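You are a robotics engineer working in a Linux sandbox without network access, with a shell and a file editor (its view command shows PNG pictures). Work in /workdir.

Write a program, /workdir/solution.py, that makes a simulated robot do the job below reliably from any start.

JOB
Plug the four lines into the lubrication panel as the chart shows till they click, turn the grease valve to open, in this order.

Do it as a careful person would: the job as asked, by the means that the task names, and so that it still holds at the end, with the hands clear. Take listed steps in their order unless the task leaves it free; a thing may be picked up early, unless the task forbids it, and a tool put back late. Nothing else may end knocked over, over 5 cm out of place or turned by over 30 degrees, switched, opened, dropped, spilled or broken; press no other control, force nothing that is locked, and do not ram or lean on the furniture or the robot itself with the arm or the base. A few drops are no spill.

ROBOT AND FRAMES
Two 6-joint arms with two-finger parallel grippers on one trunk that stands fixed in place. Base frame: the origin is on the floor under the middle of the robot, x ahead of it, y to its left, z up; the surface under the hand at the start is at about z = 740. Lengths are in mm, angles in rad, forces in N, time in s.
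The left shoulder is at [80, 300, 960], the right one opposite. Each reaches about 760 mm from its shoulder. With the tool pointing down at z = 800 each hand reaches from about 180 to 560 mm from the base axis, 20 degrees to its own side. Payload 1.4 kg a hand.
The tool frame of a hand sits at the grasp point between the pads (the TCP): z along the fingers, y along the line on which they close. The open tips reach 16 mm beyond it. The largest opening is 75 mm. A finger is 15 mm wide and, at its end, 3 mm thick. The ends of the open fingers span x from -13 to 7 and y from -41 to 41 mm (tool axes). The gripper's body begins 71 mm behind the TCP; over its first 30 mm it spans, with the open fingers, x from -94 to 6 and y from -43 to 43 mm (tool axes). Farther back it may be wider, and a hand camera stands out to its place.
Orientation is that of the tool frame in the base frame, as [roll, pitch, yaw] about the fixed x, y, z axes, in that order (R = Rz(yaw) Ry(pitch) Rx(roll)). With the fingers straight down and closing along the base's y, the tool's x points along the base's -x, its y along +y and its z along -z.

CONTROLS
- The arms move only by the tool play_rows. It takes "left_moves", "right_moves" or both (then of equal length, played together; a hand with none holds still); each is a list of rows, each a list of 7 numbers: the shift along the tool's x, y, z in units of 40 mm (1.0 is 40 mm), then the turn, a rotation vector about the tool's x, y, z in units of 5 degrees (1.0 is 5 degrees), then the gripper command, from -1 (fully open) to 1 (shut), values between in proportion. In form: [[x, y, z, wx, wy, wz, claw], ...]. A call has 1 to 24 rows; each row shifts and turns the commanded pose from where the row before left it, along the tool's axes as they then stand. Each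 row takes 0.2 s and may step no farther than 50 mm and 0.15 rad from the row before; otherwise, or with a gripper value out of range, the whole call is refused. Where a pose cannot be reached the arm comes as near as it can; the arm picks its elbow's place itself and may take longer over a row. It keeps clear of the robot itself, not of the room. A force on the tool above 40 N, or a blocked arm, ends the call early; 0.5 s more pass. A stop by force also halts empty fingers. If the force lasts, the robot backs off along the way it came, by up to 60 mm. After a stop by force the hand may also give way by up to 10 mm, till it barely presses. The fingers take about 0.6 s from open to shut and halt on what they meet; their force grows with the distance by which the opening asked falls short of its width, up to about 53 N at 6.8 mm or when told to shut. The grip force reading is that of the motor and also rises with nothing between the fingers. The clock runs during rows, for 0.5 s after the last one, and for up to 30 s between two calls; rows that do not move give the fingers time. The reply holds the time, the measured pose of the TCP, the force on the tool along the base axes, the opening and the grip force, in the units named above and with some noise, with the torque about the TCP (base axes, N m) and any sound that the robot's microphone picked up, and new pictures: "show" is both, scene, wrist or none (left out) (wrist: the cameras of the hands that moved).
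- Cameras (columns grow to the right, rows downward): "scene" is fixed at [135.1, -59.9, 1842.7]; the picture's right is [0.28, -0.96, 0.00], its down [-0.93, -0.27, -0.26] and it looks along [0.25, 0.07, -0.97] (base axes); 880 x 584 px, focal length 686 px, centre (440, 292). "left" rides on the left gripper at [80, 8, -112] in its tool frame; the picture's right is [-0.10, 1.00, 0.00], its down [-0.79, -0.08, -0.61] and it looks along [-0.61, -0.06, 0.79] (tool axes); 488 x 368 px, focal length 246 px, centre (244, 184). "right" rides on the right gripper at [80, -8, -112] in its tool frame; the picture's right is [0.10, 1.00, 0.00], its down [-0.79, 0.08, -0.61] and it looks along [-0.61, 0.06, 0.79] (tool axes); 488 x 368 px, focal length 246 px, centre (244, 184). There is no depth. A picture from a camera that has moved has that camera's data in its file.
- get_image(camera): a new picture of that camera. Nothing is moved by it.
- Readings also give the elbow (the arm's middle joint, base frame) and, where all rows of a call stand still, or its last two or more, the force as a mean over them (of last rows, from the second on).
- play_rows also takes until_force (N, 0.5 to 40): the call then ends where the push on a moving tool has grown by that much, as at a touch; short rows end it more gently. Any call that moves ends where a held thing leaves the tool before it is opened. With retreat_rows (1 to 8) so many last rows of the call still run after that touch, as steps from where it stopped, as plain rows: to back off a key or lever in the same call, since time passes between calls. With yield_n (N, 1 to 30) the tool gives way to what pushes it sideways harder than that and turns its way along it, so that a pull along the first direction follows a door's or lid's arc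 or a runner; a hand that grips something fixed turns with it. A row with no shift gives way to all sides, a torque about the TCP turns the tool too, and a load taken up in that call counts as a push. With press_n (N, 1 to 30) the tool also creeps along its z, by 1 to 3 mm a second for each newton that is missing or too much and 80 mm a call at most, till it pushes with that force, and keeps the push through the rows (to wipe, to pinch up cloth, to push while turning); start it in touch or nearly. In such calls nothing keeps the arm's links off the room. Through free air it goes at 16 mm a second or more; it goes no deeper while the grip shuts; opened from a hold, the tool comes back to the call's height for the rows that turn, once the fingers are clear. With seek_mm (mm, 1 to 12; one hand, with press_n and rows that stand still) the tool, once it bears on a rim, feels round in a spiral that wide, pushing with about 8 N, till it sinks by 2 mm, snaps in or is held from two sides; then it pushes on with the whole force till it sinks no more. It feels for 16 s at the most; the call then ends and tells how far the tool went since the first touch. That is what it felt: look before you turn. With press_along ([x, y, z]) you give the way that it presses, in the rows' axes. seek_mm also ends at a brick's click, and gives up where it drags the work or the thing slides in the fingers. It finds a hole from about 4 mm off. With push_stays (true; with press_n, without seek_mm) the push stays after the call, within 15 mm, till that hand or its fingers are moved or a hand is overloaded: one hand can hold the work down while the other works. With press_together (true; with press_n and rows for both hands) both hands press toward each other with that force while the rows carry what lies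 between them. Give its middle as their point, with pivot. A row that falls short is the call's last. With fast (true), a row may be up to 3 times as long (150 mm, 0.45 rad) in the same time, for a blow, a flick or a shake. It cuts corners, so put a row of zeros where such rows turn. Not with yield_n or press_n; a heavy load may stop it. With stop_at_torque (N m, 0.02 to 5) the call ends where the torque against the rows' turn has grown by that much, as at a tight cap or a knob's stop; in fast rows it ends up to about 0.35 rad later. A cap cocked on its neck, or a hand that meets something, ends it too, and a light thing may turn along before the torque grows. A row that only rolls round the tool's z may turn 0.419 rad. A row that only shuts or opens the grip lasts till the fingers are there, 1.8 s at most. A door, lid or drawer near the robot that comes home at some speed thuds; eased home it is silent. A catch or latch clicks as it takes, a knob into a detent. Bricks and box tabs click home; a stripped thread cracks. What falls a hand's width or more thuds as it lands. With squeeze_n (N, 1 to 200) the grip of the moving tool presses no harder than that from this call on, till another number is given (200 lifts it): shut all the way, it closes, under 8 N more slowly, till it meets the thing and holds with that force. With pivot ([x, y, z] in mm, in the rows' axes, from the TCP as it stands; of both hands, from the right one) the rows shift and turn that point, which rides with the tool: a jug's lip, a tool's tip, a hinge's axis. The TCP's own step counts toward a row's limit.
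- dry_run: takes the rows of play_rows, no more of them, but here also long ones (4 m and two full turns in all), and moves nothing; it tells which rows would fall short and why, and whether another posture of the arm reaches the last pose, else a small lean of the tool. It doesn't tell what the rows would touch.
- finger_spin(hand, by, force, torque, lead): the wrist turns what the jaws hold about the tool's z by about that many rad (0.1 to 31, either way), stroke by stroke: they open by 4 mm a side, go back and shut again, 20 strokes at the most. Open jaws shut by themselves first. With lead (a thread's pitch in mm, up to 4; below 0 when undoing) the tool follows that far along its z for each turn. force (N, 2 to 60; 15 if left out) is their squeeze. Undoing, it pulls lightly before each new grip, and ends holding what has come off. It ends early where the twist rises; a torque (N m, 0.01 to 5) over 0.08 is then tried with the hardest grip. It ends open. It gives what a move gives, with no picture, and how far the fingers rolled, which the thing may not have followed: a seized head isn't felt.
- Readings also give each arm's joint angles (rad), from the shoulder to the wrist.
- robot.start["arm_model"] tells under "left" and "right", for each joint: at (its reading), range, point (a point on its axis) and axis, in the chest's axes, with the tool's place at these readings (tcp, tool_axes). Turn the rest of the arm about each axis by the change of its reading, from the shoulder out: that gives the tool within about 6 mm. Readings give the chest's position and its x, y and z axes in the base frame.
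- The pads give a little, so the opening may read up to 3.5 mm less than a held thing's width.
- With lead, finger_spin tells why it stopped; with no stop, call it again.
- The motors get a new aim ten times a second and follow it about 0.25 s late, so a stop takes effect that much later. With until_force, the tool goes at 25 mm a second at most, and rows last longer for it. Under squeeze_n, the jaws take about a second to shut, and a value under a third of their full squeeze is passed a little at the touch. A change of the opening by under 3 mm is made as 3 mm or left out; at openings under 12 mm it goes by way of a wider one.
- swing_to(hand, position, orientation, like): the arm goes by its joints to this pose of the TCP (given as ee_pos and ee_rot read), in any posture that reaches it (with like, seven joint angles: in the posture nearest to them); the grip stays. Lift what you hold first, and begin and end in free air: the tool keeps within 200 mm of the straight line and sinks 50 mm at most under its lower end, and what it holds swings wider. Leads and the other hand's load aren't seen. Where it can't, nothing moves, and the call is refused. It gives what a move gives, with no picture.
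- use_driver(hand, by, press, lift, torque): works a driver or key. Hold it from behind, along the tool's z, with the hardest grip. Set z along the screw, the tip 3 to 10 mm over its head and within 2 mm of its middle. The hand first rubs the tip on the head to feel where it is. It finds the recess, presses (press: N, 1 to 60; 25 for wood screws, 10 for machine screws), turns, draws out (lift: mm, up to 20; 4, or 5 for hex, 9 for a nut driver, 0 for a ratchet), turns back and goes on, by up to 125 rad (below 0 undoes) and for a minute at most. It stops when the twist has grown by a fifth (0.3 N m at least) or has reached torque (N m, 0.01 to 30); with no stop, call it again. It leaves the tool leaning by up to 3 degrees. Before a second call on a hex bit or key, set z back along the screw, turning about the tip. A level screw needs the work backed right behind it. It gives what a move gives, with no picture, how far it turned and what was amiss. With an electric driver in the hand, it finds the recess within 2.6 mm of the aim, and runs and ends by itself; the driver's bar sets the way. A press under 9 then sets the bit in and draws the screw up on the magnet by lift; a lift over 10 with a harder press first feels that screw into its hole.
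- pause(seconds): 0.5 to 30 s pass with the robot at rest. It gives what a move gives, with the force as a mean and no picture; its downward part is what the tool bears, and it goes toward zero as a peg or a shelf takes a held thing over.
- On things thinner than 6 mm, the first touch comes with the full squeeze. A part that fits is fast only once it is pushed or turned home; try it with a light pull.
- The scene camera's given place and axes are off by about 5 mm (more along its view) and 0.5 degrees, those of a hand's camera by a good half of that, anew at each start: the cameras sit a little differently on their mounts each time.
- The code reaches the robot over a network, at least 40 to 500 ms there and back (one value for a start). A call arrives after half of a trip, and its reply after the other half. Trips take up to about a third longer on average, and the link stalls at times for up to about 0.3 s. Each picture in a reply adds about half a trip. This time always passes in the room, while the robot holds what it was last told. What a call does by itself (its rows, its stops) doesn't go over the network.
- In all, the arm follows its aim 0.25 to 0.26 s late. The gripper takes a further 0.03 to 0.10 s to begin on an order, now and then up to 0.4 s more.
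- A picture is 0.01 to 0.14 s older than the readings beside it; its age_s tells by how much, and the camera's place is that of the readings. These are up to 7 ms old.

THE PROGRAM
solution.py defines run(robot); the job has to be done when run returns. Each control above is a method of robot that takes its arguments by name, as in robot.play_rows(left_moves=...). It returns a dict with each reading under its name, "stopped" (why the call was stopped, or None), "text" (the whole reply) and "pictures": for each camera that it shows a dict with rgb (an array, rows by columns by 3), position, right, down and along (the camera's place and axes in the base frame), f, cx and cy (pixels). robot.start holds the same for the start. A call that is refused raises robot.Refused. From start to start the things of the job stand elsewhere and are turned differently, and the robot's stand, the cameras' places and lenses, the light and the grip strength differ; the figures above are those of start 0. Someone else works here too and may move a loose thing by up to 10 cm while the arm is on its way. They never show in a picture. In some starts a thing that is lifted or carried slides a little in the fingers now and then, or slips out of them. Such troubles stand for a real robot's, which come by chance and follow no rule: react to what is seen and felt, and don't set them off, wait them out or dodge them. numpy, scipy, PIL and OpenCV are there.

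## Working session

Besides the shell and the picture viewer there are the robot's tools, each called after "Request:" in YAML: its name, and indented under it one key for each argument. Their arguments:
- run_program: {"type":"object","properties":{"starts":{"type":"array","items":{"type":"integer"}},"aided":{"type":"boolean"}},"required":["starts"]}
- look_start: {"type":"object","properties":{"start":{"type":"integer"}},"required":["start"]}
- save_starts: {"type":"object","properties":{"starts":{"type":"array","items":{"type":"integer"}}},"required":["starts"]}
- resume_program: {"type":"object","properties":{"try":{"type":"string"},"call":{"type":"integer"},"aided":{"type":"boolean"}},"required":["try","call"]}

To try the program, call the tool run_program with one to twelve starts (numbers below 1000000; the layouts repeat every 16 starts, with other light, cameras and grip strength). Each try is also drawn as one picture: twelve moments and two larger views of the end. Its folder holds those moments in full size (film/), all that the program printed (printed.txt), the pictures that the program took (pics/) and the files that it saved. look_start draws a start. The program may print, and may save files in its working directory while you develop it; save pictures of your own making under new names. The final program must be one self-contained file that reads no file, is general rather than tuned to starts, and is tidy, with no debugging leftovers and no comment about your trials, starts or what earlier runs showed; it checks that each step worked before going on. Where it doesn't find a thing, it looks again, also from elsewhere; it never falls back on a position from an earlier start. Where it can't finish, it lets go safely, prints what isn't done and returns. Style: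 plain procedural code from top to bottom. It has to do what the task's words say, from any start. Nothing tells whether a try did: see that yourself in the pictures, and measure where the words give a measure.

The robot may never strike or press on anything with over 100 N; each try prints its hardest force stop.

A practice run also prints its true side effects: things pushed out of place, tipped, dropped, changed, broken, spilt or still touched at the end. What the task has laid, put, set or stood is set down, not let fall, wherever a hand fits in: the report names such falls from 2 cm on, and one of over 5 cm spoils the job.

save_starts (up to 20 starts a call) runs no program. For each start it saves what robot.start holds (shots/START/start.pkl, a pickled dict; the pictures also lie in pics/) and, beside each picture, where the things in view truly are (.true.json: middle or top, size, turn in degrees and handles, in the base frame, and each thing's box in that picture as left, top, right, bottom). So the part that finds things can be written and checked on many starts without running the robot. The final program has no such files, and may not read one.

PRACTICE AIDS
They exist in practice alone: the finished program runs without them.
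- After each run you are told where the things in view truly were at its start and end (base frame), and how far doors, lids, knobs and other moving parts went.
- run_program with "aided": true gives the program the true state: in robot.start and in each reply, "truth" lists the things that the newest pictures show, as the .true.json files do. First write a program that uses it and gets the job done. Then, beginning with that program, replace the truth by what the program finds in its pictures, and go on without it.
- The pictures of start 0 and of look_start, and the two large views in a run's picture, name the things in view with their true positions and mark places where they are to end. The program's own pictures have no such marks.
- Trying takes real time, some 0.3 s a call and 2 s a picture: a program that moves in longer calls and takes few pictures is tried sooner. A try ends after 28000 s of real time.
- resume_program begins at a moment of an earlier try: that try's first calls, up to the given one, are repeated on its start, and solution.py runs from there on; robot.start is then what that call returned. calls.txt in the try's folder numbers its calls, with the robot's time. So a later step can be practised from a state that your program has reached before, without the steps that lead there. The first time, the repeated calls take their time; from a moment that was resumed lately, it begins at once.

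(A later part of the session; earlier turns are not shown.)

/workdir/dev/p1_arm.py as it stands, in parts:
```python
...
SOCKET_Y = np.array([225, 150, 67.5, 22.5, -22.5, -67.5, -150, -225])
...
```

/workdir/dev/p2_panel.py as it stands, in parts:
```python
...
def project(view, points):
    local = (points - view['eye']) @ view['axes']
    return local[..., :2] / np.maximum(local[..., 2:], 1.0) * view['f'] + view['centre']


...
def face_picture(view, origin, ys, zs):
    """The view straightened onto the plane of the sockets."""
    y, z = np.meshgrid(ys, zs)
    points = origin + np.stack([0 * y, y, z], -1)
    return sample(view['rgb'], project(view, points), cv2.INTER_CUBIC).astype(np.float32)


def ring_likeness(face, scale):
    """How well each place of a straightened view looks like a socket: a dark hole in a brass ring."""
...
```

Request:
run_program:
  starts: [0,1,2,3,4,5,6,7]
  aided: true

```text
start 0: the program ran to its end; ended at 93 s after 56 calls; force stops 0; side effects: none; picture: runs/012_start0/film.png
truly, at the start (base frame, mm): red grease line middle [407.0, -75.0, 744.0]; red line plug middle [404.0, 179.0, 747.0], turned 92.0 degrees; red line plug middle [408.0, -329.0, 747.0], turned 82.0 degrees; yellow grease line middle [328.0, 182.0, 744.0]; yellow line plug middle [329.0, 436.0, 747.0], turned 96.0 degrees; yellow line plug middle [328.0, -72.0, 747.0], turned 88.0 degrees; blue grease line middle [437.0, 150.0, 744.0]; blue line plug middle [424.0, 404.0, 747.0], turned 92.0 degrees; blue line plug middle [449.0, -104.0, 747.0], turned 92.0 degrees; green grease line middle [283.0, -65.0, 744.0]; green line plug middle [286.0, 189.0, 747.0], turned 91.0 degrees; green line plug middle [282.0, -319.0, 747.0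], turned 90.0 degrees; grease valve middle [540.0, 17.0, 826.0], turned to 0.0 degrees (shut 0.0, open 90.0); safety goggles middle [500.0, -630.0, 672.0], turned -60.0 degrees; grease line chart middle [785.0, -117.0, 873.0], turned -99.0 degrees
truly, at the end (base frame, mm): red grease line middle [407.0, -75.0, 744.0]; red line plug middle [404.0, 179.0, 747.0], turned 92.0 degrees; red line plug middle [408.0, -329.0, 747.0], turned 82.0 degrees; yellow grease line middle [328.0, 182.0, 744.0]; yellow line plug middle [329.0, 436.0, 747.0], turned 96.0 degrees; yellow line plug middle [328.0, -72.0, 747.0], turned 88.0 degrees; blue grease line middle [437.0, 150.0, 744.0]; blue line plug middle [424.0, 404.0, 747.0], turned 92.0 degrees; blue line plug middle [449.0, -104.0, 747.0], turned 92.0 degrees; green grease line middle [283.0, -65.0, 744.0]; green line plug middle [286.0, 189.0, 747.0], turned 91.0 degrees; green line plug middle [282.0, -319.0, 747.0], turned 90.0 degrees; grease valve middle [540.0, 17.0, 826.0], turned to 0.0 degrees (shut 0.0, open 90.0); safety goggles middle [500.0, -630.0, 672.0], turned -60.0 degrees
truly, parts that move: grease valve turns from 0 (shut) to 90 (open) degrees: 0 at the start, 0 to 0 on the way, 0 at the end
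[-2.71  0.78 -3.73] [7, 5, 3, 4, 3, 6, 5, 8, 5, 2, 5, 5, 6, 5]

start 1: the program ran to its end; ended at 87 s after 54 calls; force stops 0; side effects: none; picture: runs/012_start1/film.png
truly, at the start (base frame, mm): red grease line middle [495.0, 10.0, 744.0]; red line plug middle [501.0, 263.0, 747.0], turned 176.0 degrees; red line plug middle [540.0, -237.0, 747.0], turned 17.0 degrees; yellow grease line middle [467.0, 149.0, 744.0]; yellow line plug middle [455.0, 403.0, 747.0], turned 94.0 degrees; yellow line plug middle [481.0, -105.0, 747.0], turned 94.0 degrees; blue grease line middle [398.0, 180.0, 744.0]; blue line plug middle [392.0, 433.0, 747.0], turned 90.0 degrees; blue line plug middle [404.0, -74.0, 747.0], turned 90.0 degrees; green grease line middle [315.0, 180.0, 744.0]; green line plug middle [316.0, -74.0, 747.0], turned 91.0 degrees; grease valve middle [590.0, 67.0, 826.0], turned to 0.0 degrees (shut 0.0, open 90.0); safety goggles middle [550.0, -580.0, 672.0], turned -60.0 degrees
truly, at the end (base frame, mm): red grease line middle [495.0, 10.0, 744.0]; red line plug middle [501.0, 263.0, 747.0], turned 176.0 degrees; yellow grease line middle [467.0, 149.0, 744.0]; yellow line plug middle [455.0, 403.0, 747.0], turned 94.0 degrees; yellow line plug middle [481.0, -105.0, 747.0], turned 94.0 degrees; blue grease line middle [398.0, 180.0, 744.0]; blue line plug middle [392.0, 433.0, 747.0], turned 90.0 degrees; blue line plug middle [404.0, -74.0, 747.0], turned 90.0 degrees; green grease line middle [315.0, 180.0, 744.0]; green line plug middle [314.0, 434.0, 747.0], turned 92.0 degrees; green line plug middle [316.0, -74.0, 747.0], turned 91.0 degrees; grease valve middle [590.0, 67.0, 826.0], turned to 0.0 degrees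 (shut 0.0, open 90.0); safety goggles middle [550.0, -580.0, 672.0], turned -60.0 degrees
truly, parts that move: grease valve turns from 0 (shut) to 90 (open) degrees: 0 at the start, 0 to 0 on the way, 0 at the end
[-2.71  0.8  -4.9 ] [7, 5, 2, 5, 4, 6, 5, 7, 5, 5, 6, 5, 5, 4]

start 2: the program ran to its end; ended at 78 s after 48 calls; force stops 0; side effects: none; picture: runs/012_start2/film.png
truly, at the start (base frame, mm): red grease line middle [406.0, -74.0, 744.0]; red line plug middle [406.0, 180.0, 747.0], turned 91.0 degrees; red line plug middle [404.0, -328.0, 747.0], turned 81.0 degrees; yellow grease line middle [394.0, 42.0, 744.0]; yellow line plug middle [402.0, 296.0, 747.0], turned 95.0 degrees; yellow line plug middle [386.0, -212.0, 747.0], turned 87.0 degrees; blue grease line middle [331.0, 26.0, 744.0]; blue line plug middle [345.0, 280.0, 747.0], turned 86.0 degrees; blue line plug middle [317.0, -227.0, 747.0], turned 86.0 degrees; green grease line middle [227.0, -15.0, 744.0]; green line plug middle [239.0, 238.0, 747.0], turned 89.0 degrees; green line plug middle [216.0, -269.0, 747.0], turned 88.0 degrees; grease valve middle [490.0, 17.0, 826.0], turned to 0.0 degrees (shut 0.0, open 90.0); safety goggles middle [450.0, -630.0, 672.0], turned -60.0 degrees; grease line chart middle [750.0, 94.0, 873.0], turned -82.0 degrees
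truly, at the end (base frame, mm): red grease line middle [406.0, -74.0, 744.0]; red line plug middle [406.0, 180.0, 747.0], turned 91.0 degrees; red line plug middle [404.0, -328.0, 747.0], turned 81.0 degrees; yellow grease line middle [394.0, 42.0, 744.0]; yellow line plug middle [402.0, 296.0, 747.0], turned 95.0 degrees; yellow line plug middle [386.0, -212.0, 747.0], turned 87.0 degrees; blue grease line middle [331.0, 26.0, 744.0]; blue line plug middle [345.0, 280.0, 747.0], turned 86.0 degrees; blue line plug middle [317.0, -227.0, 747.0], turned 86.0 degrees; green grease line middle [227.0, -15.0, 744.0]; green line plug middle [239.0, 238.0, 747.0], turned 89.0 degrees; green line plug middle [216.0, -269.0, 747.0], turned 88.0 degrees; grease valve middle [490.0, 17.0, 826.0], turned to 0.0 degrees (shut 0.0, open 90.0); safety goggles middle [450.0, -630.0, 672.0], turned -60.0 degrees
truly, parts that move: grease valve turns from 0 (shut) to 90 (open) degrees: 0 at the start, 0 to 0 on the way, 0 at the end
[-3.47 -0.29 -2.99] [7, 5, 2, 4, 4, 7, 5, 6, 5, 2, 5, 5, 6, 5]

start 3: the program ran to its end; ended at 101 s after 54 calls; force stops 0; side effects: none; picture: runs/012_start3/film.png
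truly, at the start (base frame, mm): red grease line middle [490.0, 55.0, 745.0]; red line plug middle [455.0, 305.0, 747.0], turned 137.0 degrees; red line plug middle [504.0, -197.0, 747.0], turned 50.0 degrees; yellow grease line middle [490.0, -97.0, 744.0]; yellow line plug middle [503.0, 157.0, 747.0], turned 91.0 degrees; yellow line plug middle [482.0, -351.0, 747.0], turned 89.0 degrees; blue grease line middle [471.0, 67.0, 746.0]; blue line plug middle [496.0, 318.0, 747.0], turned 83.0 degrees; blue line plug middle [440.0, -185.0, 747.0], turned 114.0 degrees; green grease line middle [341.0, 71.0, 744.0]; green line plug middle [346.0, 325.0, 747.0], turned 90.0 degrees; green line plug middle [337.0, -183.0, 747.0], turned 90.0 degrees; grease valve middle [590.0, -33.0, 826.0], turned to 0.0 degrees (shut 0.0, open 90.0); grease line chart middle [759.0, -131.0, 873.0], turned -91.0 degrees
truly, at the end (base frame, mm): red grease line middle [490.0, 55.0, 745.0]; red line plug middle [455.0, 305.0, 747.0], turned 137.0 degrees; red line plug middle [504.0, -197.0, 747.0], turned 50.0 degrees; yellow grease line middle [490.0, -97.0, 744.0]; yellow line plug middle [503.0, 157.0, 747.0], turned 91.0 degrees; yellow line plug middle [482.0, -351.0, 747.0], turned 89.0 degrees; blue grease line middle [471.0, 67.0, 746.0]; blue line plug middle [496.0, 318.0, 747.0], turned 83.0 degrees; blue line plug middle [440.0, -185.0, 747.0], turned 114.0 degrees; green grease line middle [341.0, 71.0, 744.0]; green line plug middle [346.0, 325.0, 747.0], turned 90.0 degrees; green line plug middle [337.0, -183.0, 747.0], turned 90.0 degrees; grease valve middle [590.0, -33.0, 826.0], turned to 0.0 degrees (shut 0.0, open 90.0); safety goggles middle [550.0, -680.0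, 672.0], turned -60.0 degrees
truly, parts that move: grease valve turns from 0 (shut) to 90 (open) degrees: 0 at the start, 0 to 0 on the way, 0 at the end
[-2.61 -1.27 -5.35] [7, 5, 2, 5, 4, 4, 5, 7, 5, 2, 4, 4, 7, 5]

start 4: the program ran to its end; ended at 112 s after 56 calls; force stops 0; side effects: none; picture: runs/012_start4/film.png
truly, at the start (base frame, mm): red grease line middle [451.0, -10.0, 744.0]; red line plug middle [443.0, 243.0, 747.0], turned 94.0 degrees; red line plug middle [460.0, -264.0, 747.0], turned 11.0 degrees; yellow grease line middle [335.0, -94.0, 744.0]; yellow line plug middle [319.0, 160.0, 747.0], turned 100.0 degrees; yellow line plug middle [351.0, -347.0, 747.0], turned 92.0 degrees; blue grease line middle [422.0, -91.0, 744.0]; blue line plug middle [379.0, 160.0, 747.0], turned 100.0 degrees; blue line plug middle [465.0, -341.0, 747.0], turned 109.0 degrees; green grease line middle [288.0, 51.0, 744.0]; green line plug middle [309.0, 304.0, 747.0], turned 87.0 degrees; green line plug middle [269.0, -202.0, 747.0], turned 86.0 degrees; grease valve middle [540.0, -83.0, 826.0], turned to 0.0 degrees (shut 0.0, open 90.0)
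truly, at the end (base frame, mm): red grease line middle [451.0, -10.0, 744.0]; red line plug middle [443.0, 243.0, 747.0], turned 94.0 degrees; red line plug middle [460.0, -264.0, 747.0], turned 11.0 degrees; yellow grease line middle [335.0, -94.0, 744.0]; yellow line plug middle [319.0, 160.0, 747.0], turned 100.0 degrees; yellow line plug middle [351.0, -347.0, 747.0], turned 92.0 degrees; blue grease line middle [422.0, -91.0, 744.0]; blue line plug middle [379.0, 160.0, 747.0], turned 100.0 degrees; blue line plug middle [465.0, -341.0, 747.0], turned 109.0 degrees; green grease line middle [288.0, 51.0, 744.0]; green line plug middle [309.0, 304.0, 747.0], turned 87.0 degrees; green line plug middle [269.0, -202.0, 747.0], turned 86.0 degrees; grease valve middle [540.0, -83.0, 826.0], turned to 0.0 degrees (shut 0.0, open 90.0); safety goggles middle [500.0, -730.0, 672.0], turned -60.0 degrees
truly, parts that move: grease valve turns from 0 (shut) to 90 (open) degrees: 0 at the start, 0 to 0 on the way, 0 at the end
[-2.54  0.93 -3.97] [7, 5, 5, 3, 7, 5, 6, 7, 5, 2, 4, 5, 5, 5]

start 5: the program ran to its end; ended at 82 s after 54 calls; force stops 0; side effects: none; picture: runs/012_start5/film.png
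truly, at the start (base frame, mm): red grease line middle [512.0, -185.0, 744.0]; red line plug middle [511.0, 70.0, 747.0], turned 83.0 degrees; red line plug middle [520.0, -438.0, 747.0], turned 83.0 degrees; yellow grease line middle [415.0, -7.0, 744.0]; yellow line plug middle [389.0, 243.0, 747.0], turned 111.0 degrees; yellow line plug middle [383.0, -256.0, 747.0], turned 76.0 degrees; blue grease line middle [441.0, -82.0, 745.0]; blue line plug middle [463.0, 171.0, 747.0], turned 92.0 degrees; blue line plug middle [403.0, -332.0, 747.0], turned -101.0 degrees; green grease line middle [397.0, -155.0, 745.0]; green line plug middle [345.0, 93.0, 747.0], turned 63.0 degrees; green line plug middle [461.0, -400.0, 747.0], turned 44.0 degrees; grease valve middle [590.0, -133.0, 826.0], turned to 0.0 degrees (shut 0.0, open 90.0); grease line chart middle [844.0, -244.0, 873.0], turned -89.0 degrees
truly, at the end (base frame, mm): red grease line middle [512.0, -185.0, 744.0]; red line plug middle [511.0, 70.0, 747.0], turned 83.0 degrees; red line plug middle [520.0, -438.0, 747.0], turned 83.0 degrees; yellow grease line middle [415.0, -7.0, 744.0]; yellow line plug middle [389.0, 243.0, 747.0], turned 111.0 degrees; yellow line plug middle [383.0, -256.0, 747.0], turned 76.0 degrees; blue grease line middle [441.0, -82.0, 745.0]; blue line plug middle [463.0, 171.0, 747.0], turned 92.0 degrees; blue line plug middle [403.0, -332.0, 747.0], turned -101.0 degrees; green grease line middle [397.0, -155.0, 745.0]; green line plug middle [345.0, 93.0, 747.0], turned 63.0 degrees; green line plug middle [461.0, -400.0, 747.0], turned 44.0 degrees; grease valve middle [590.0, -133.0, 826.0], turned to 0.0 degrees (shut 0.0, open 90.0)
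truly, parts that move: grease valve turns from 0 (shut) to 90 (open) degrees: 0 at the start, 0 to 0 on the way, 0 at the end
[-0.58 -1.96 -4.15] [6, 5, 4, 3, 5, 5, 7, 5, 4, 5, 4, 5, 6]

start 6: the program ran to its end; ended at 94 s after 52 calls; force stops 0; side effects: none; picture: runs/012_start6/film.png
truly, at the start (base frame, mm): red grease line middle [440.0, 32.0, 744.0]; red line plug middle [434.0, 286.0, 747.0], turned 95.0 degrees; red line plug middle [442.0, -222.0, 747.0], turned 83.0 degrees; yellow grease line middle [412.0, -113.0, 770.0]; yellow line plug middle [540.0, 51.0, 808.0], turned 106.0 degrees; yellow line plug middle [425.0, -349.0, 747.0], turned 12.0 degrees; blue grease line middle [360.0, -40.0, 744.0]; blue line plug middle [348.0, 213.0, 747.0], turned 91.0 degrees; blue line plug middle [372.0, -294.0, 747.0], turned 92.0 degrees; green grease line middle [288.0, -14.0, 744.0]; green line plug middle [287.0, 240.0, 747.0], turned 92.0 degrees; green line plug middle [290.0, -268.0, 747.0], turned 91.0 degrees; grease valve middle [540.0, -83.0, 826.0], turned to 0.0 degrees (shut 0.0, open 90.0); grease line chart middle [718.0, -62.0, 873.0], turned -89.0 degrees
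truly, at the end (base frame, mm): red grease line middle [440.0, 32.0, 744.0]; red line plug middle [434.0, 286.0, 747.0], turned 95.0 degrees; red line plug middle [442.0, -222.0, 747.0], turned 83.0 degrees; yellow grease line middle [412.0, -113.0, 770.0]; yellow line plug middle [540.0, 51.0, 808.0], turned 106.0 degrees; yellow line plug middle [425.0, -349.0, 747.0], turned 12.0 degrees; blue grease line middle [360.0, -40.0, 744.0]; blue line plug middle [348.0, 213.0, 747.0], turned 91.0 degrees; blue line plug middle [372.0, -294.0, 747.0], turned 92.0 degrees; green grease line middle [288.0, -14.0, 744.0]; green line plug middle [287.0, 240.0, 747.0], turned 92.0 degrees; green line plug middle [290.0, -268.0, 747.0], turned 91.0 degrees; grease valve middle [540.0, -83.0, 826.0], turned to 0.0 degrees (shut 0.0, open 90.0)
truly, parts that move: grease valve turns from 0 (shut) to 90 (open) degrees: 0 at the start, 0 to 0 on the way, 0 at the end
[-3.34 -0.11 -3.55] [7, 4, 2, 4, 2, 6, 5, 7, 5, 2, 3, 4, 6, 5]

start 7: the program ran to its end; ended at 104 s after 56 calls; force stops 0; side effects: none; picture: runs/012_start7/film.png
truly, at the start (base frame, mm): red grease line middle [454.0, -115.0, 744.0]; red line plug middle [459.0, 137.0, 747.0], turned 51.0 degrees; red line plug middle [485.0, -363.0, 747.0], turned 118.0 degrees; yellow grease line middle [413.0, 51.0, 745.0]; yellow line plug middle [479.0, 294.0, 747.0], turned -97.0 degrees; yellow line plug middle [376.0, -198.0, 747.0], turned 126.0 degrees; blue grease line middle [471.0, 123.0, 744.0]; blue line plug middle [442.0, 375.0, 747.0], turned 85.0 degrees; blue line plug middle [509.0, -128.0, 747.0], turned 97.0 degrees; green grease line middle [413.0, 29.0, 747.0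]; green line plug middle [385.0, 278.0, 747.0], turned 76.0 degrees; green line plug middle [498.0, -208.0, 747.0], turned -85.0 degrees; grease valve middle [590.0, -33.0, 826.0], turned to 0.0 degrees (shut 0.0, open 90.0)
truly, at the end (base frame, mm): red grease line middle [454.0, -115.0, 744.0]; red line plug middle [459.0, 137.0, 747.0], turned 51.0 degrees; red line plug middle [485.0, -363.0, 747.0], turned 118.0 degrees; yellow grease line middle [413.0, 51.0, 745.0]; yellow line plug middle [479.0, 294.0, 747.0], turned -97.0 degrees; yellow line plug middle [376.0, -198.0, 747.0], turned 126.0 degrees; blue grease line middle [471.0, 123.0, 744.0]; blue line plug middle [442.0, 375.0, 747.0], turned 85.0 degrees; blue line plug middle [509.0, -128.0, 747.0], turned 97.0 degrees; green grease line middle [413.0, 29.0, 747.0]; green line plug middle [385.0, 278.0, 747.0], turned 76.0 degrees; green line plug middle [498.0, -208.0, 747.0], turned -85.0 degrees; grease valve middle [590.0, -33.0, 826.0], turned to 0.0 degrees (shut 0.0, open 90.0); safety goggles middle [550.0, -680.0, 672.0], turned -60.0 degrees
truly, parts that move: grease valve turns from 0 (shut) to 90 (open) degrees: 0 at the start, 0 to 0 on the way, 0 at the end
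[-1.51 -1.5  -3.59] [6, 5, 3, 5, 5, 6, 5, 7, 5, 5, 2, 5, 5, 6]
```

Request:
run_program:
  starts: [8,9,10,11,12,13,14,15]
  aided: true

```text
start 8: the program ran to its end; ended at 94 s after 58 calls; force stops 0; side effects: none; picture: runs/013_start8/film.png
truly, at the start (base frame, mm): red grease line middle [373.0, -60.0, 744.0]; red line plug middle [336.0, 191.0, 747.0], turned 92.0 degrees; red line plug middle [404.0, -312.0, 747.0], turned 90.0 degrees; yellow grease line middle [389.0, -45.0, 745.0]; yellow line plug middle [388.0, 207.0, 747.0], turned 117.0 degrees; yellow line plug middle [360.0, -297.0, 747.0], turned 177.0 degrees; blue grease line middle [337.0, 72.0, 746.0]; blue line plug middle [364.0, 323.0, 747.0], turned -94.0 degrees; blue line plug middle [357.0, -176.0, 747.0], turned 173.0 degrees; green grease line middle [295.0, -25.0, 744.0]; green line plug middle [303.0, 228.0, 747.0], turned 89.0 degrees; green line plug middle [288.0, -279.0, 747.0], turned 91.0 degrees; grease valve middle [540.0, -33.0, 826.0], turned to 0.0 degrees (shut 0.0, open 90.0); grease line chart middle [708.0, -181.0, 873.0], turned -95.0 degrees
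truly, at the end (base frame, mm): red grease line middle [373.0, -60.0, 744.0]; red line plug middle [336.0, 191.0, 747.0], turned 92.0 degrees; red line plug middle [404.0, -312.0, 747.0], turned 90.0 degrees; yellow grease line middle [389.0, -45.0, 745.0]; yellow line plug middle [388.0, 207.0, 747.0], turned 117.0 degrees; yellow line plug middle [360.0, -297.0, 747.0], turned 177.0 degrees; blue grease line middle [337.0, 72.0, 746.0]; blue line plug middle [364.0, 323.0, 747.0], turned -94.0 degrees; blue line plug middle [357.0, -176.0, 747.0], turned 173.0 degrees; green grease line middle [295.0, -25.0, 744.0]; green line plug middle [303.0, 228.0, 747.0], turned 89.0 degrees; green line plug middle [288.0, -279.0, 747.0], turned 91.0 degrees; grease valve middle [540.0, -33.0, 826.0], turned to 0.0 degrees (shut 0.0, open 90.0); safety goggles middle [500.0, -680.0, 672.0], turned -60.0 degrees
truly, parts that move: grease valve turns from 0 (shut) to 90 (open) degrees: 0 at the start, 0 to 0 on the way, 0 at the end
[-2.64 -0.69 -4.51] [7, 5, 2, 5, 4, 4, 5, 6, 5, 4, 5, 6, 5, 6]

start 9: the program ran to its end; ended at 89 s after 60 calls; force stops 0; side effects: none; picture: runs/013_start9/film.png
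truly, at the start (base frame, mm): red grease line middle [461.0, -28.0, 745.0]; red line plug middle [511.0, 220.0, 747.0], turned 99.0 degrees; red line plug middle [426.0, -278.0, 747.0], turned 127.0 degrees; yellow grease line middle [378.0, 248.0, 748.0]; yellow line plug middle [472.0, 282.0, 747.0], turned -12.0 degrees; yellow line plug middle [426.0, 420.0, 747.0], turned -39.0 degrees; blue grease line middle [471.0, -11.0, 744.0]; blue line plug middle [443.0, 241.0, 747.0], turned 76.0 degrees; blue line plug middle [515.0, -260.0, 747.0], turned 74.0 degrees; green grease line middle [343.0, -42.0, 744.0]; green line plug middle [342.0, 212.0, 747.0], turned 81.0 degrees; green line plug middle [346.0, -296.0, 747.0], turned 90.0 degrees; grease valve middle [590.0, 17.0, 826.0], turned to 0.0 degrees (shut 0.0, open 90.0); safety goggles middle [550.0, -630.0, 672.0], turned -60.0 degrees
truly, at the end (base frame, mm): red grease line middle [461.0, -28.0, 745.0]; red line plug middle [511.0, 220.0, 747.0], turned 99.0 degrees; red line plug middle [426.0, -278.0, 747.0], turned 127.0 degrees; yellow grease line middle [378.0, 248.0, 748.0]; yellow line plug middle [472.0, 282.0, 747.0], turned -12.0 degrees; yellow line plug middle [426.0, 420.0, 747.0], turned -39.0 degrees; blue grease line middle [471.0, -11.0, 744.0]; blue line plug middle [443.0, 241.0, 747.0], turned 76.0 degrees; blue line plug middle [515.0, -260.0, 747.0], turned 74.0 degrees; green grease line middle [343.0, -42.0, 744.0]; green line plug middle [342.0, 212.0, 747.0], turned 81.0 degrees; green line plug middle [346.0, -296.0, 747.0], turned 90.0 degrees; grease valve middle [590.0, 17.0, 826.0], turned to 0.0 degrees (shut 0.0, open 90.0); safety goggles middle [550.0,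 -630.0, 672.0], turned -60.0 degrees
truly, parts that move: grease valve turns from 0 (shut) to 90 (open) degrees: 0 at the start, 0 to 0 on the way, 0 at the end
[-1.12  0.67 -4.13] [6, 5, 3, 4, 4, 6, 5, 6]

start 10: the program ran to its end; ended at 86 s after 52 calls; force stops 0; side effects: none; picture: runs/013_start10/film.png
truly, at the start (base frame, mm): red grease line middle [434.0, -2.0, 744.0]; red line plug middle [406.0, 250.0, 747.0], turned 98.0 degrees; red line plug middle [462.0, -255.0, 747.0], turned 88.0 degrees; yellow grease line middle [307.0, -59.0, 744.0]; yellow line plug middle [321.0, 194.0, 747.0], turned 93.0 degrees; yellow line plug middle [294.0, -313.0, 747.0], turned 86.0 degrees; blue grease line middle [374.0, 90.0, 744.0]; blue line plug middle [360.0, 344.0, 747.0], turned 92.0 degrees; blue line plug middle [388.0, -164.0, 747.0], turned 92.0 degrees; green grease line middle [276.0, 86.0, 744.0]; green line plug middle [260.0, 340.0, 747.0], turned 95.0 degrees; green line plug middle [293.0, -167.0, 747.0], turned 95.0 degrees; grease valve middle [540.0, 17.0, 826.0], turned to 0.0 degrees (shut 0.0, open 90.0); safety goggles middle [500.0, -630.0, 672.0], turned -60.0 degrees
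truly, at the end (base frame, mm): red grease line middle [434.0, -2.0, 744.0]; red line plug middle [406.0, 250.0, 747.0], turned 98.0 degrees; red line plug middle [462.0, -255.0, 747.0], turned 88.0 degrees; yellow grease line middle [307.0, -59.0, 744.0]; yellow line plug middle [321.0, 194.0, 747.0], turned 93.0 degrees; yellow line plug middle [294.0, -313.0, 747.0], turned 86.0 degrees; blue grease line middle [374.0, 90.0, 744.0]; blue line plug middle [360.0, 344.0, 747.0], turned 92.0 degrees; blue line plug middle [388.0, -164.0, 747.0], turned 92.0 degrees; green grease line middle [276.0, 86.0, 744.0]; green line plug middle [260.0, 340.0, 747.0], turned 95.0 degrees; green line plug middle [293.0, -167.0, 747.0], turned 95.0 degrees; grease valve middle [540.0, 17.0, 826.0], turned to 0.0 degrees (shut 0.0, open 90.0); safety goggles middle [500.0, -630.0, 672.0], turned -60.0 degrees
truly, parts that move: grease valve turns from 0 (shut) to 90 (open) degrees: 0 at the start, 0 to 0 on the way, 0 at the end
[-3.89 -0.82 -4.99] [7, 6, 1, 4, 2, 7, 5, 8, 5, 2, 4, 3, 5, 5]

start 11: the program ran to its end; ended at 88 s after 50 calls; force stops 0; side effects: none; picture: runs/013_start11/film.png
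truly, at the start (base frame, mm): red grease line middle [455.0, -59.0, 745.0]; red line plug middle [435.0, 193.0, 747.0], turned -84.0 degrees; red line plug middle [451.0, -313.0, 747.0], turned 63.0 degrees; yellow grease line middle [403.0, 112.0, 744.0]; yellow line plug middle [425.0, 365.0, 747.0], turned 92.0 degrees; yellow line plug middle [381.0, -141.0, 747.0], turned 85.0 degrees; blue grease line middle [445.0, 75.0, 744.0]; blue line plug middle [484.0, 322.0, 747.0], turned 130.0 degrees; blue line plug middle [426.0, -171.0, 747.0], turned 149.0 degrees; green grease line middle [327.0, -1.0, 744.0]; green line plug middle [330.0, 253.0, 747.0], turned 91.0 degrees; green line plug middle [324.0, -255.0, 747.0], turned 90.0 degrees; grease valve middle [590.0, -33.0, 826.0], turned to 0.0 degrees (shut 0.0, open 90.0)
truly, at the end (base frame, mm): red grease line middle [455.0, -59.0, 745.0]; red line plug middle [435.0, 193.0, 747.0], turned -84.0 degrees; yellow grease line middle [403.0, 112.0, 744.0]; yellow line plug middle [425.0, 365.0, 747.0], turned 92.0 degrees; yellow line plug middle [381.0, -141.0, 747.0], turned 85.0 degrees; blue grease line middle [445.0, 75.0, 744.0]; blue line plug middle [484.0, 322.0, 747.0], turned 130.0 degrees; blue line plug middle [426.0, -171.0, 747.0], turned 149.0 degrees; green grease line middle [327.0, -1.0, 744.0]; green line plug middle [330.0, 253.0, 747.0], turned 91.0 degrees; green line plug middle [324.0, -255.0, 747.0], turned 90.0 degrees; grease valve middle [590.0, -33.0, 826.0], turned to 0.0 degrees (shut 0.0, open 90.0); safety goggles middle [550.0, -680.0, 672.0], turned -60.0 degrees
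truly, parts that move: grease valve turns from 0 (shut) to 90 (open) degrees: 0 at the start, 0 to 0 on the way, 0 at the end
[-1.54  0.23 -4.35] [7, 5, 2, 4, 3, 7, 5, 7, 5, 2, 5, 4, 7, 5]

start 12: the program ran to its end; ended at 96 s after 64 calls; force stops 0; side effects: none; picture: runs/013_start12/film.png
truly, at the start (base frame, mm): red grease line middle [486.0, -82.0, 745.0]; red line plug middle [505.0, 168.0, 747.0], turned 145.0 degrees; red line plug middle [447.0, -332.0, 747.0], turned 13.0 degrees; yellow grease line middle [424.0, 86.0, 745.0]; yellow line plug middle [436.0, 338.0, 747.0], turned 108.0 degrees; yellow line plug middle [365.0, -155.0, 747.0], turned -117.0 degrees; blue grease line middle [464.0, -76.0, 744.0]; blue line plug middle [440.0, 177.0, 747.0], turned 96.0 degrees; blue line plug middle [491.0, -328.0, 747.0], turned 64.0 degrees; green grease line middle [379.0, 45.0, 744.0]; green line plug middle [316.0, 290.0, 747.0], turned 122.0 degrees; green line plug middle [439.0, -200.0, 747.0], turned 35.0 degrees; grease valve middle [590.0, -33.0, 826.0], turned to 0.0 degrees (shut 0.0, open 90.0)
truly, at the end (base frame, mm): red grease line middle [486.0, -82.0, 745.0]; red line plug middle [505.0, 168.0, 747.0], turned 145.0 degrees; red line plug middle [447.0, -332.0, 747.0], turned 13.0 degrees; yellow grease line middle [424.0, 86.0, 745.0]; yellow line plug middle [436.0, 338.0, 747.0], turned 108.0 degrees; yellow line plug middle [365.0, -155.0, 747.0], turned -117.0 degrees; blue grease line middle [464.0, -76.0, 744.0]; blue line plug middle [440.0, 177.0, 747.0], turned 96.0 degrees; blue line plug middle [491.0, -328.0, 747.0], turned 64.0 degrees; green grease line middle [379.0, 45.0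, 744.0]; green line plug middle [316.0, 290.0, 747.0], turned 122.0 degrees; green line plug middle [439.0, -200.0, 747.0], turned 35.0 degrees; grease valve middle [590.0, -33.0, 826.0], turned to 0.0 degrees (shut 0.0, open 90.0); safety goggles middle [550.0, -680.0, 672.0], turned -60.0 degrees
truly, parts that move: grease valve turns from 0 (shut) to 90 (open) degrees: 0 at the start, 0 to 0 on the way, 0 at the end
[-1.13  2.85 -4.33] [7, 7, 5, 2, 4, 4, 5, 5]

start 13: the program ran to its end; ended at 98 s after 64 calls; force stops 0; side effects: none; picture: runs/013_start13/film.png
truly, at the start (base frame, mm): red grease line middle [486.0, -37.0, 744.0]; red line plug middle [502.0, 216.0, 747.0], turned 88.0 degrees; red line plug middle [470.0, -291.0, 747.0], turned 78.0 degrees; yellow grease line middle [379.0, -127.0, 745.0]; yellow line plug middle [380.0, 127.0, 747.0], turned 116.0 degrees; yellow line plug middle [376.0, -380.0, 747.0], turned 92.0 degrees; blue grease line middle [406.0, 15.0, 744.0]; blue line plug middle [387.0, 268.0, 747.0], turned 94.0 degrees; blue line plug middle [425.0, -238.0, 747.0], turned 90.0 degrees; green grease line middle [377.0, -140.0, 744.0]; green line plug middle [328.0, 107.0, 747.0], turned 56.0 degrees; green line plug middle [431.0, -385.0, 747.0], turned 55.0 degrees; grease valve middle [590.0, -83.0, 826.0], turned to 0.0 degrees (shut 0.0, open 90.0); grease line chart middle [813.0, -226.0, 873.0], turned -77.0 degrees
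truly, at the end (base frame, mm): red grease line middle [486.0, -37.0, 744.0]; red line plug middle [502.0, 216.0, 747.0], turned 88.0 degrees; red line plug middle [470.0, -291.0, 747.0], turned 78.0 degrees; yellow grease line middle [379.0, -127.0, 745.0]; yellow line plug middle [380.0, 127.0, 747.0], turned 116.0 degrees; yellow line plug middle [376.0, -380.0, 747.0], turned 92.0 degrees; blue grease line middle [406.0, 15.0, 744.0]; blue line plug middle [387.0, 268.0, 747.0], turned 94.0 degrees; blue line plug middle [425.0, -238.0, 747.0], turned 90.0 degrees; green grease line middle [377.0, -140.0, 744.0]; green line plug middle [328.0, 107.0, 747.0], turned 56.0 degrees; green line plug middle [431.0, -385.0, 747.0], turned 55.0 degrees; grease valve middle [590.0, -83.0, 826.0], turned to 0.0 degrees (shut 0.0, open 90.0)
truly, parts that move: grease valve turns from 0 (shut) to 90 (open) degrees: 0 at the start, 0 to 0 on the way, 0 at the end
[-3.11  0.71 -4.3 ] [5, 5, 3, 2, 2, 5, 5, 1, 1, 2, 2]

start 14: the program ran to its end; ended at 93 s after 52 calls; force stops 0; side effects: none; picture: runs/013_start14/film.png
truly, at the start (base frame, mm): red grease line middle [374.0, -33.0, 746.0]; red line plug middle [237.0, -13.0, 747.0], turned 147.0 degrees; red line plug middle [410.0, -251.0, 747.0], turned 179.0 degrees; yellow grease line middle [376.0, 153.0, 744.0]; yellow line plug middle [419.0, 404.0, 747.0], turned 80.0 degrees; yellow line plug middle [340.0, -98.0, 747.0], turned 74.0 degrees; blue grease line middle [342.0, 86.0, 744.0]; blue line plug middle [365.0, 339.0, 747.0], turned 84.0 degrees; blue line plug middle [321.0, -167.0, 747.0], turned 83.0 degrees; green grease line middle [220.0, 28.0, 744.0]; green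 line plug middle [228.0, 282.0, 747.0], turned 101.0 degrees; green line plug middle [216.0, -226.0, 747.0], turned 91.0 degrees; grease valve middle [490.0, 17.0, 826.0], turned to 0.0 degrees (shut 0.0, open 90.0); grease line chart middle [693.0, -117.0, 873.0], turned -93.0 degrees; safety goggles middle [450.0, -630.0, 672.0], turned -60.0 degrees
truly, at the end (base frame, mm): red grease line middle [374.0, -33.0, 746.0]; red line plug middle [237.0, -13.0, 747.0], turned 147.0 degrees; red line plug middle [410.0, -251.0, 747.0], turned 179.0 degrees; yellow grease line middle [376.0, 153.0, 744.0]; yellow line plug middle [419.0, 404.0, 747.0], turned 80.0 degrees; yellow line plug middle [340.0, -98.0, 747.0], turned 74.0 degrees; blue grease line middle [342.0, 86.0, 744.0]; blue line plug middle [365.0, 339.0, 747.0], turned 84.0 degrees; blue line plug middle [321.0, -167.0, 747.0], turned 83.0 degrees; green grease line middle [220.0, 28.0, 744.0]; green line plug middle [228.0, 282.0, 747.0], turned 101.0 degrees; green line plug middle [216.0, -226.0, 747.0], turned 91.0 degrees; grease valve middle [490.0, 17.0, 826.0], turned to 0.0 degrees (shut 0.0, open 90.0); safety goggles middle [450.0, -630.0, 672.0], turned -60.0 degrees
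truly, parts that move: grease valve turns from 0 (shut) to 90 (open) degrees: 0 at the start, 0 to 0 on the way, 0 at the end
[-2.81 -0.34 -3.01] [7, 5, 3, 4, 5, 7, 5, 7, 5, 2, 5, 4, 5, 5]

start 15: the program ran to its end; ended at 82 s after 50 calls; force stops 0; side effects: none; picture: runs/013_start15/film.png
truly, at the start (base frame, mm): red grease line middle [478.0, 121.0, 747.0]; red line plug middle [513.0, 368.0, 747.0], turned -178.0 degrees; red line plug middle [369.0, -102.0, 747.0], turned -42.0 degrees; yellow grease line middle [484.0, -30.0, 744.0]; yellow line plug middle [495.0, 221.0, 747.0], turned 85.0 degrees; yellow line plug middle [512.0, -281.0, 747.0], turned 103.0 degrees; blue grease line middle [445.0, 185.0, 745.0]; blue line plug middle [467.0, 438.0, 747.0], turned 118.0 degrees; blue line plug middle [424.0, -67.0, 747.0], turned 118.0 degrees; green grease line middle [435.0, 65.0, 744.0]; green line plug middle [436.0, 316.0, 747.0], turned 52.0 degrees; green line plug middle [443.0, -186.0, 747.0], turned 52.0 degrees; grease valve middle [590.0, 17.0, 826.0], turned to 0.0 degrees (shut 0.0, open 90.0); safety goggles middle [550.0, -630.0, 672.0], turned -60.0 degrees
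truly, at the end (base frame, mm): red grease line middle [478.0, 121.0, 747.0]; red line plug middle [513.0, 368.0, 747.0], turned -178.0 degrees; red line plug middle [369.0, -102.0, 747.0], turned -42.0 degrees; yellow grease line middle [484.0, -30.0, 744.0]; yellow line plug middle [495.0, 221.0, 747.0], turned 85.0 degrees; yellow line plug middle [512.0, -281.0, 747.0], turned 103.0 degrees; blue grease line middle [445.0, 185.0, 745.0]; blue line plug middle [467.0, 438.0, 747.0], turned 118.0 degrees; blue line plug middle [424.0, -67.0, 747.0], turned 118.0 degrees; green grease line middle [435.0, 65.0, 744.0]; green line plug middle [436.0, 316.0, 747.0], turned 52.0 degrees; green line plug middle [443.0, -186.0, 747.0], turned 52.0 degrees; grease valve middle [590.0, 17.0, 826.0], turned to 0.0 degrees (shut 0.0, open 90.0); safety goggles middle [550.0, -630.0, 672.0], turned -60.0 degrees
truly, parts that move: grease valve turns from 0 (shut) to 90 (open) degrees: 0 at the start, 0 to 0 on the way, 0 at the end
[-1.08  0.53 -4.87] [7, 5, 3, 5, 3, 7, 5, 6, 5, 5, 4, 6, 5, 6]
```

```bash
cd /workdir && cat > dev/data.py <<'EOF'
import pickle,glob,numpy as np
def load(s): return pickle.load(open(glob.glob(f'/workdir/runs/01[23]_start{s}/log.pkl')[0],'rb'))
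EOF
python3 - <<'EOF'
exec(open('dev/data.py').read())
import cv2
rows=[]
for s in range(16):
    L,E=load(s); v=[x for x in L if x['tag']=='survey']
    rows.append(np.hstack([cv2.resize(v[i]['rgb'][:300,:,::-1],(244,150),interpolation=cv2.INTER_AREA) for i in (3,2,0,1)]))
cv2.imwrite('v/a.png',np.hstack([np.vstack(rows[:8]),np.vstack(rows[8:])]))
EOF
```

```text
(no output)
```

View /workdir/v/a.png

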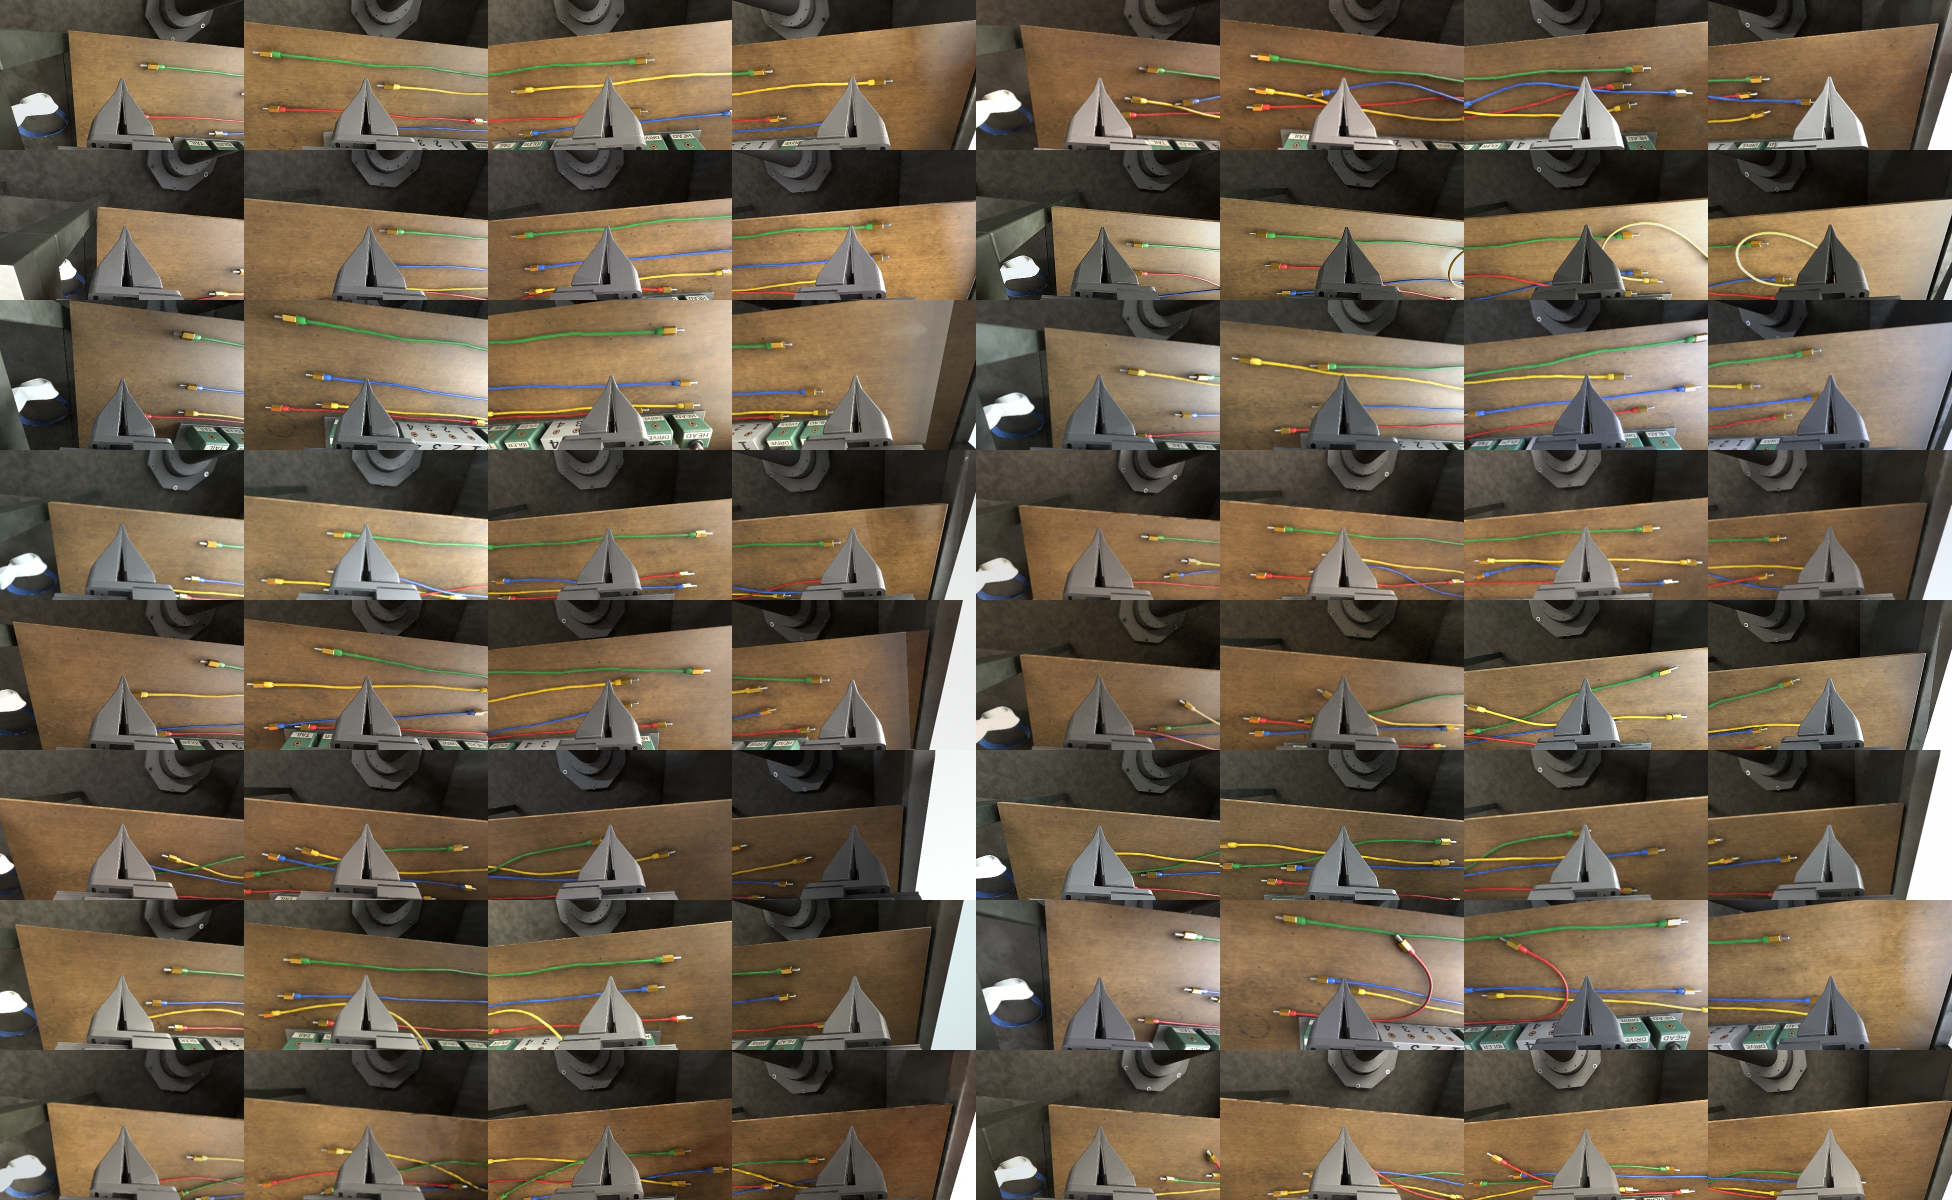

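```bash
cd /workdir && cat > dev/lib.py <<'EOF'
import types,time,sys
for f in ('p1_arm','p2_panel','data'): exec(open(f'/workdir/dev/{f}.py').read())
np.set_printoptions(suppress=True, linewidth=170, precision=2)
def tiles(ims,c,name='a'):
    ims=[np.ascontiguousarray(i) for i in ims]
    while len(ims)%c: ims.append(ims[0]*0)
    cv2.imwrite(f'/workdir/v/{name}.png',np.vstack([np.hstack(ims[i:i+c]) for i in range(0,len(ims),c)])[:,:,::-1])
EOF
python3 - <<'EOF'
exec(open('dev/lib.py').read())
ims=[]
for s in (9,12,13):
    L,E=load(s); print(s,E['errors'][0][:6],E['errors'][1][:6],[(v['hand'][0]) for v in L if v['tag']=='calibrate'])
    for h in ('left','right'):
        V=[v for v in L if v['tag']=='calibrate' and v['hand']==h]
        for v in V[:2]:
            im=v['rgb'].copy()
            for p in project(v,E['origin']+np.c_[0*SOCKET_Y,SOCKET_Y,0*SOCKET_Y]): cv2.circle(im,tuple(np.round(p).astype(int).tolist()),8,(255,0,255),1)
            ims.append(im[:300])
tiles(ims,4)
EOF
```

```text
9 [ 0.44 -0.14  0.17  5.68  0.51  0.35] [ 0.05 -0.21  0.13  2.31 -1.64 -2.16] ['l', 'l', 'l', 'l', 'l', 'l', 'l', 'r', 'r', 'r', 'r', 'r', 'r', 'r', 'r', 'r', 'r']
12 [0.25 0.05 0.09 1.38 0.04 1.76] [ 0.6  -0.26  0.05  0.6   0.76  2.1 ] ['l', 'l', 'l', 'l', 'l', 'l', 'l', 'l', 'l', 'l', 'l', 'r', 'r', 'r', 'r', 'r', 'r', 'r']
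13 [ 0.51  0.15  0.22 -0.95  1.34  0.89] [ 0.56 -0.23 -0.26 -2.39  0.72  1.09] ['l', 'l', 'l', 'l', 'l', 'l', 'l', 'r', 'r', 'r', 'r', 'r', 'r', 'r', 'r', 'r', 'r', 'r']
```

View /workdir/v/a.png

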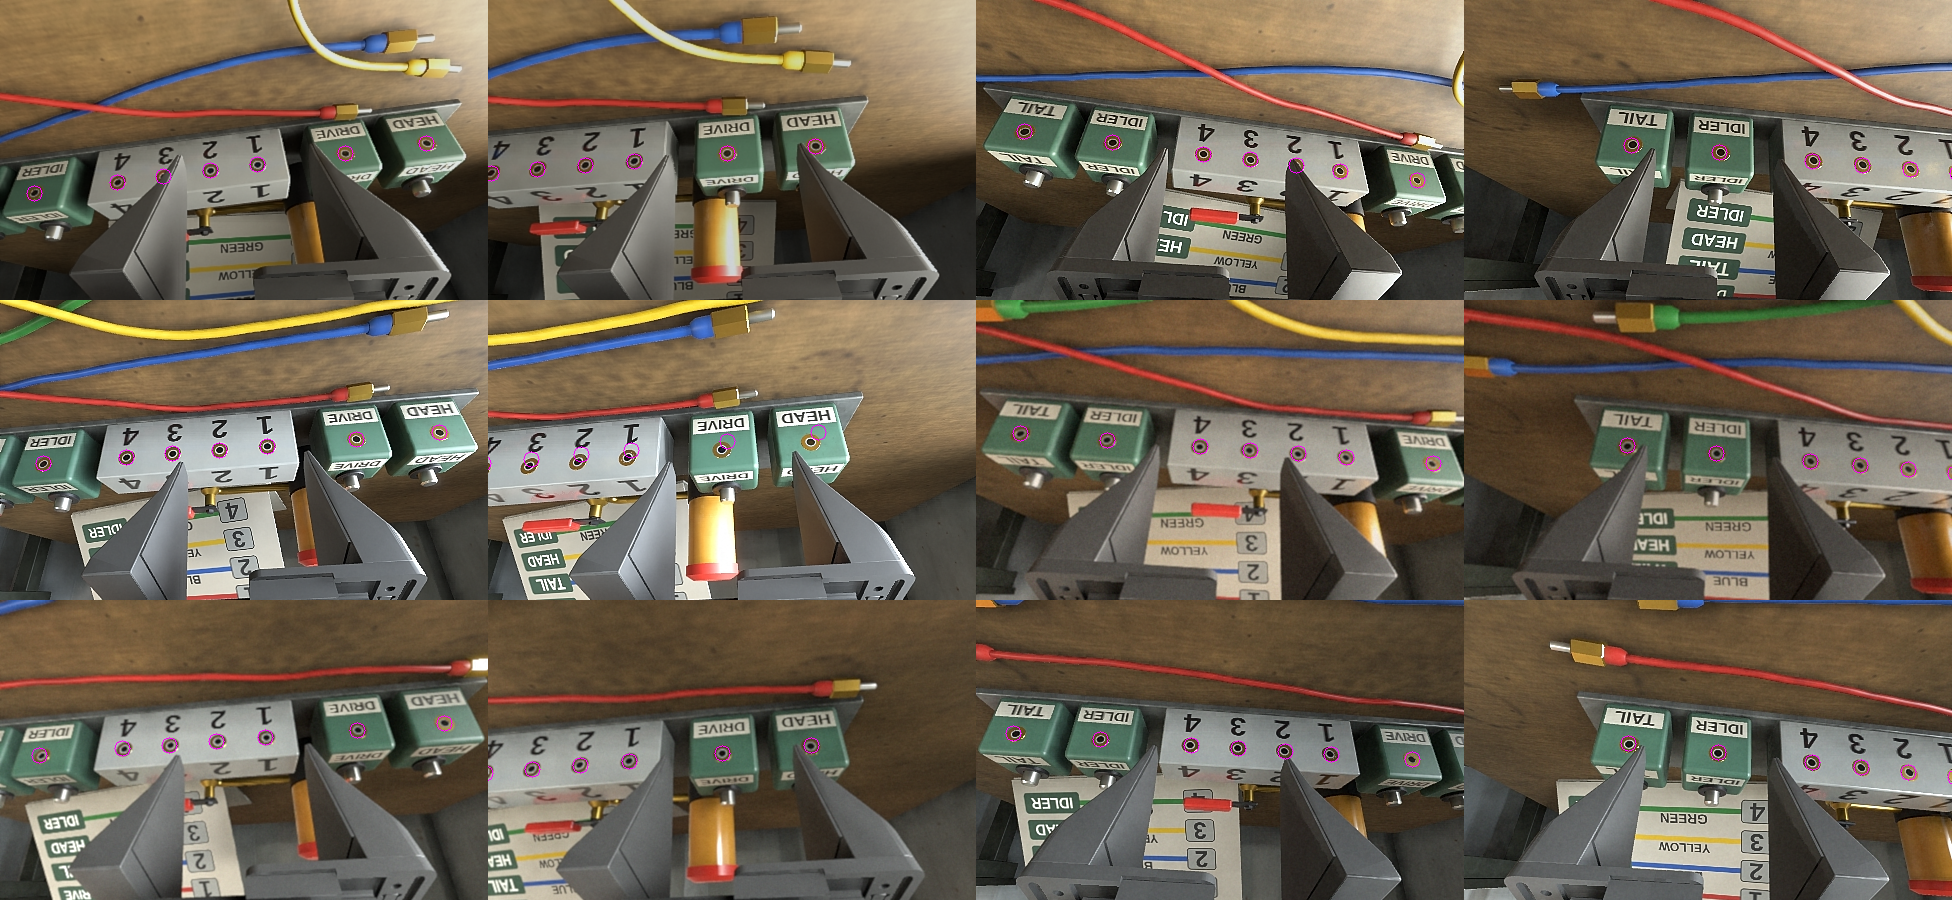

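```bash
cd /workdir && python3 - <<'EOF'
exec(open('dev/lib.py').read())
ims=[]
for s,h in ((9,'right'),(12,'left'),(13,'right'),(11,'left'),(0,'left'),(10,'left'),(6,'left')):
    L,E=load(s)
    V=[v for v in L if v['tag']=='calibrate' and v['hand']==h]
    out=[]
    for v,ks in ((V[0],(1,2,3,4,5,6)),(V[2],(0,1,6,7,2,5))):
        for k in ks:
            off=np.arange(60,-61,-1)/3
            f=face_picture(v,E['origin'],SOCKET_Y[k]+off,off); lk=ring_likeness(f,3)[0]
            im=np.clip(f,0,255).astype(np.uint8).copy(); cv2.putText(im,'%.2f'%lk.max(),(2,14),0,.5,(255,0,255),1); ims.append(im)
tiles(ims,12)
EOF
```

```text
(no output)
```

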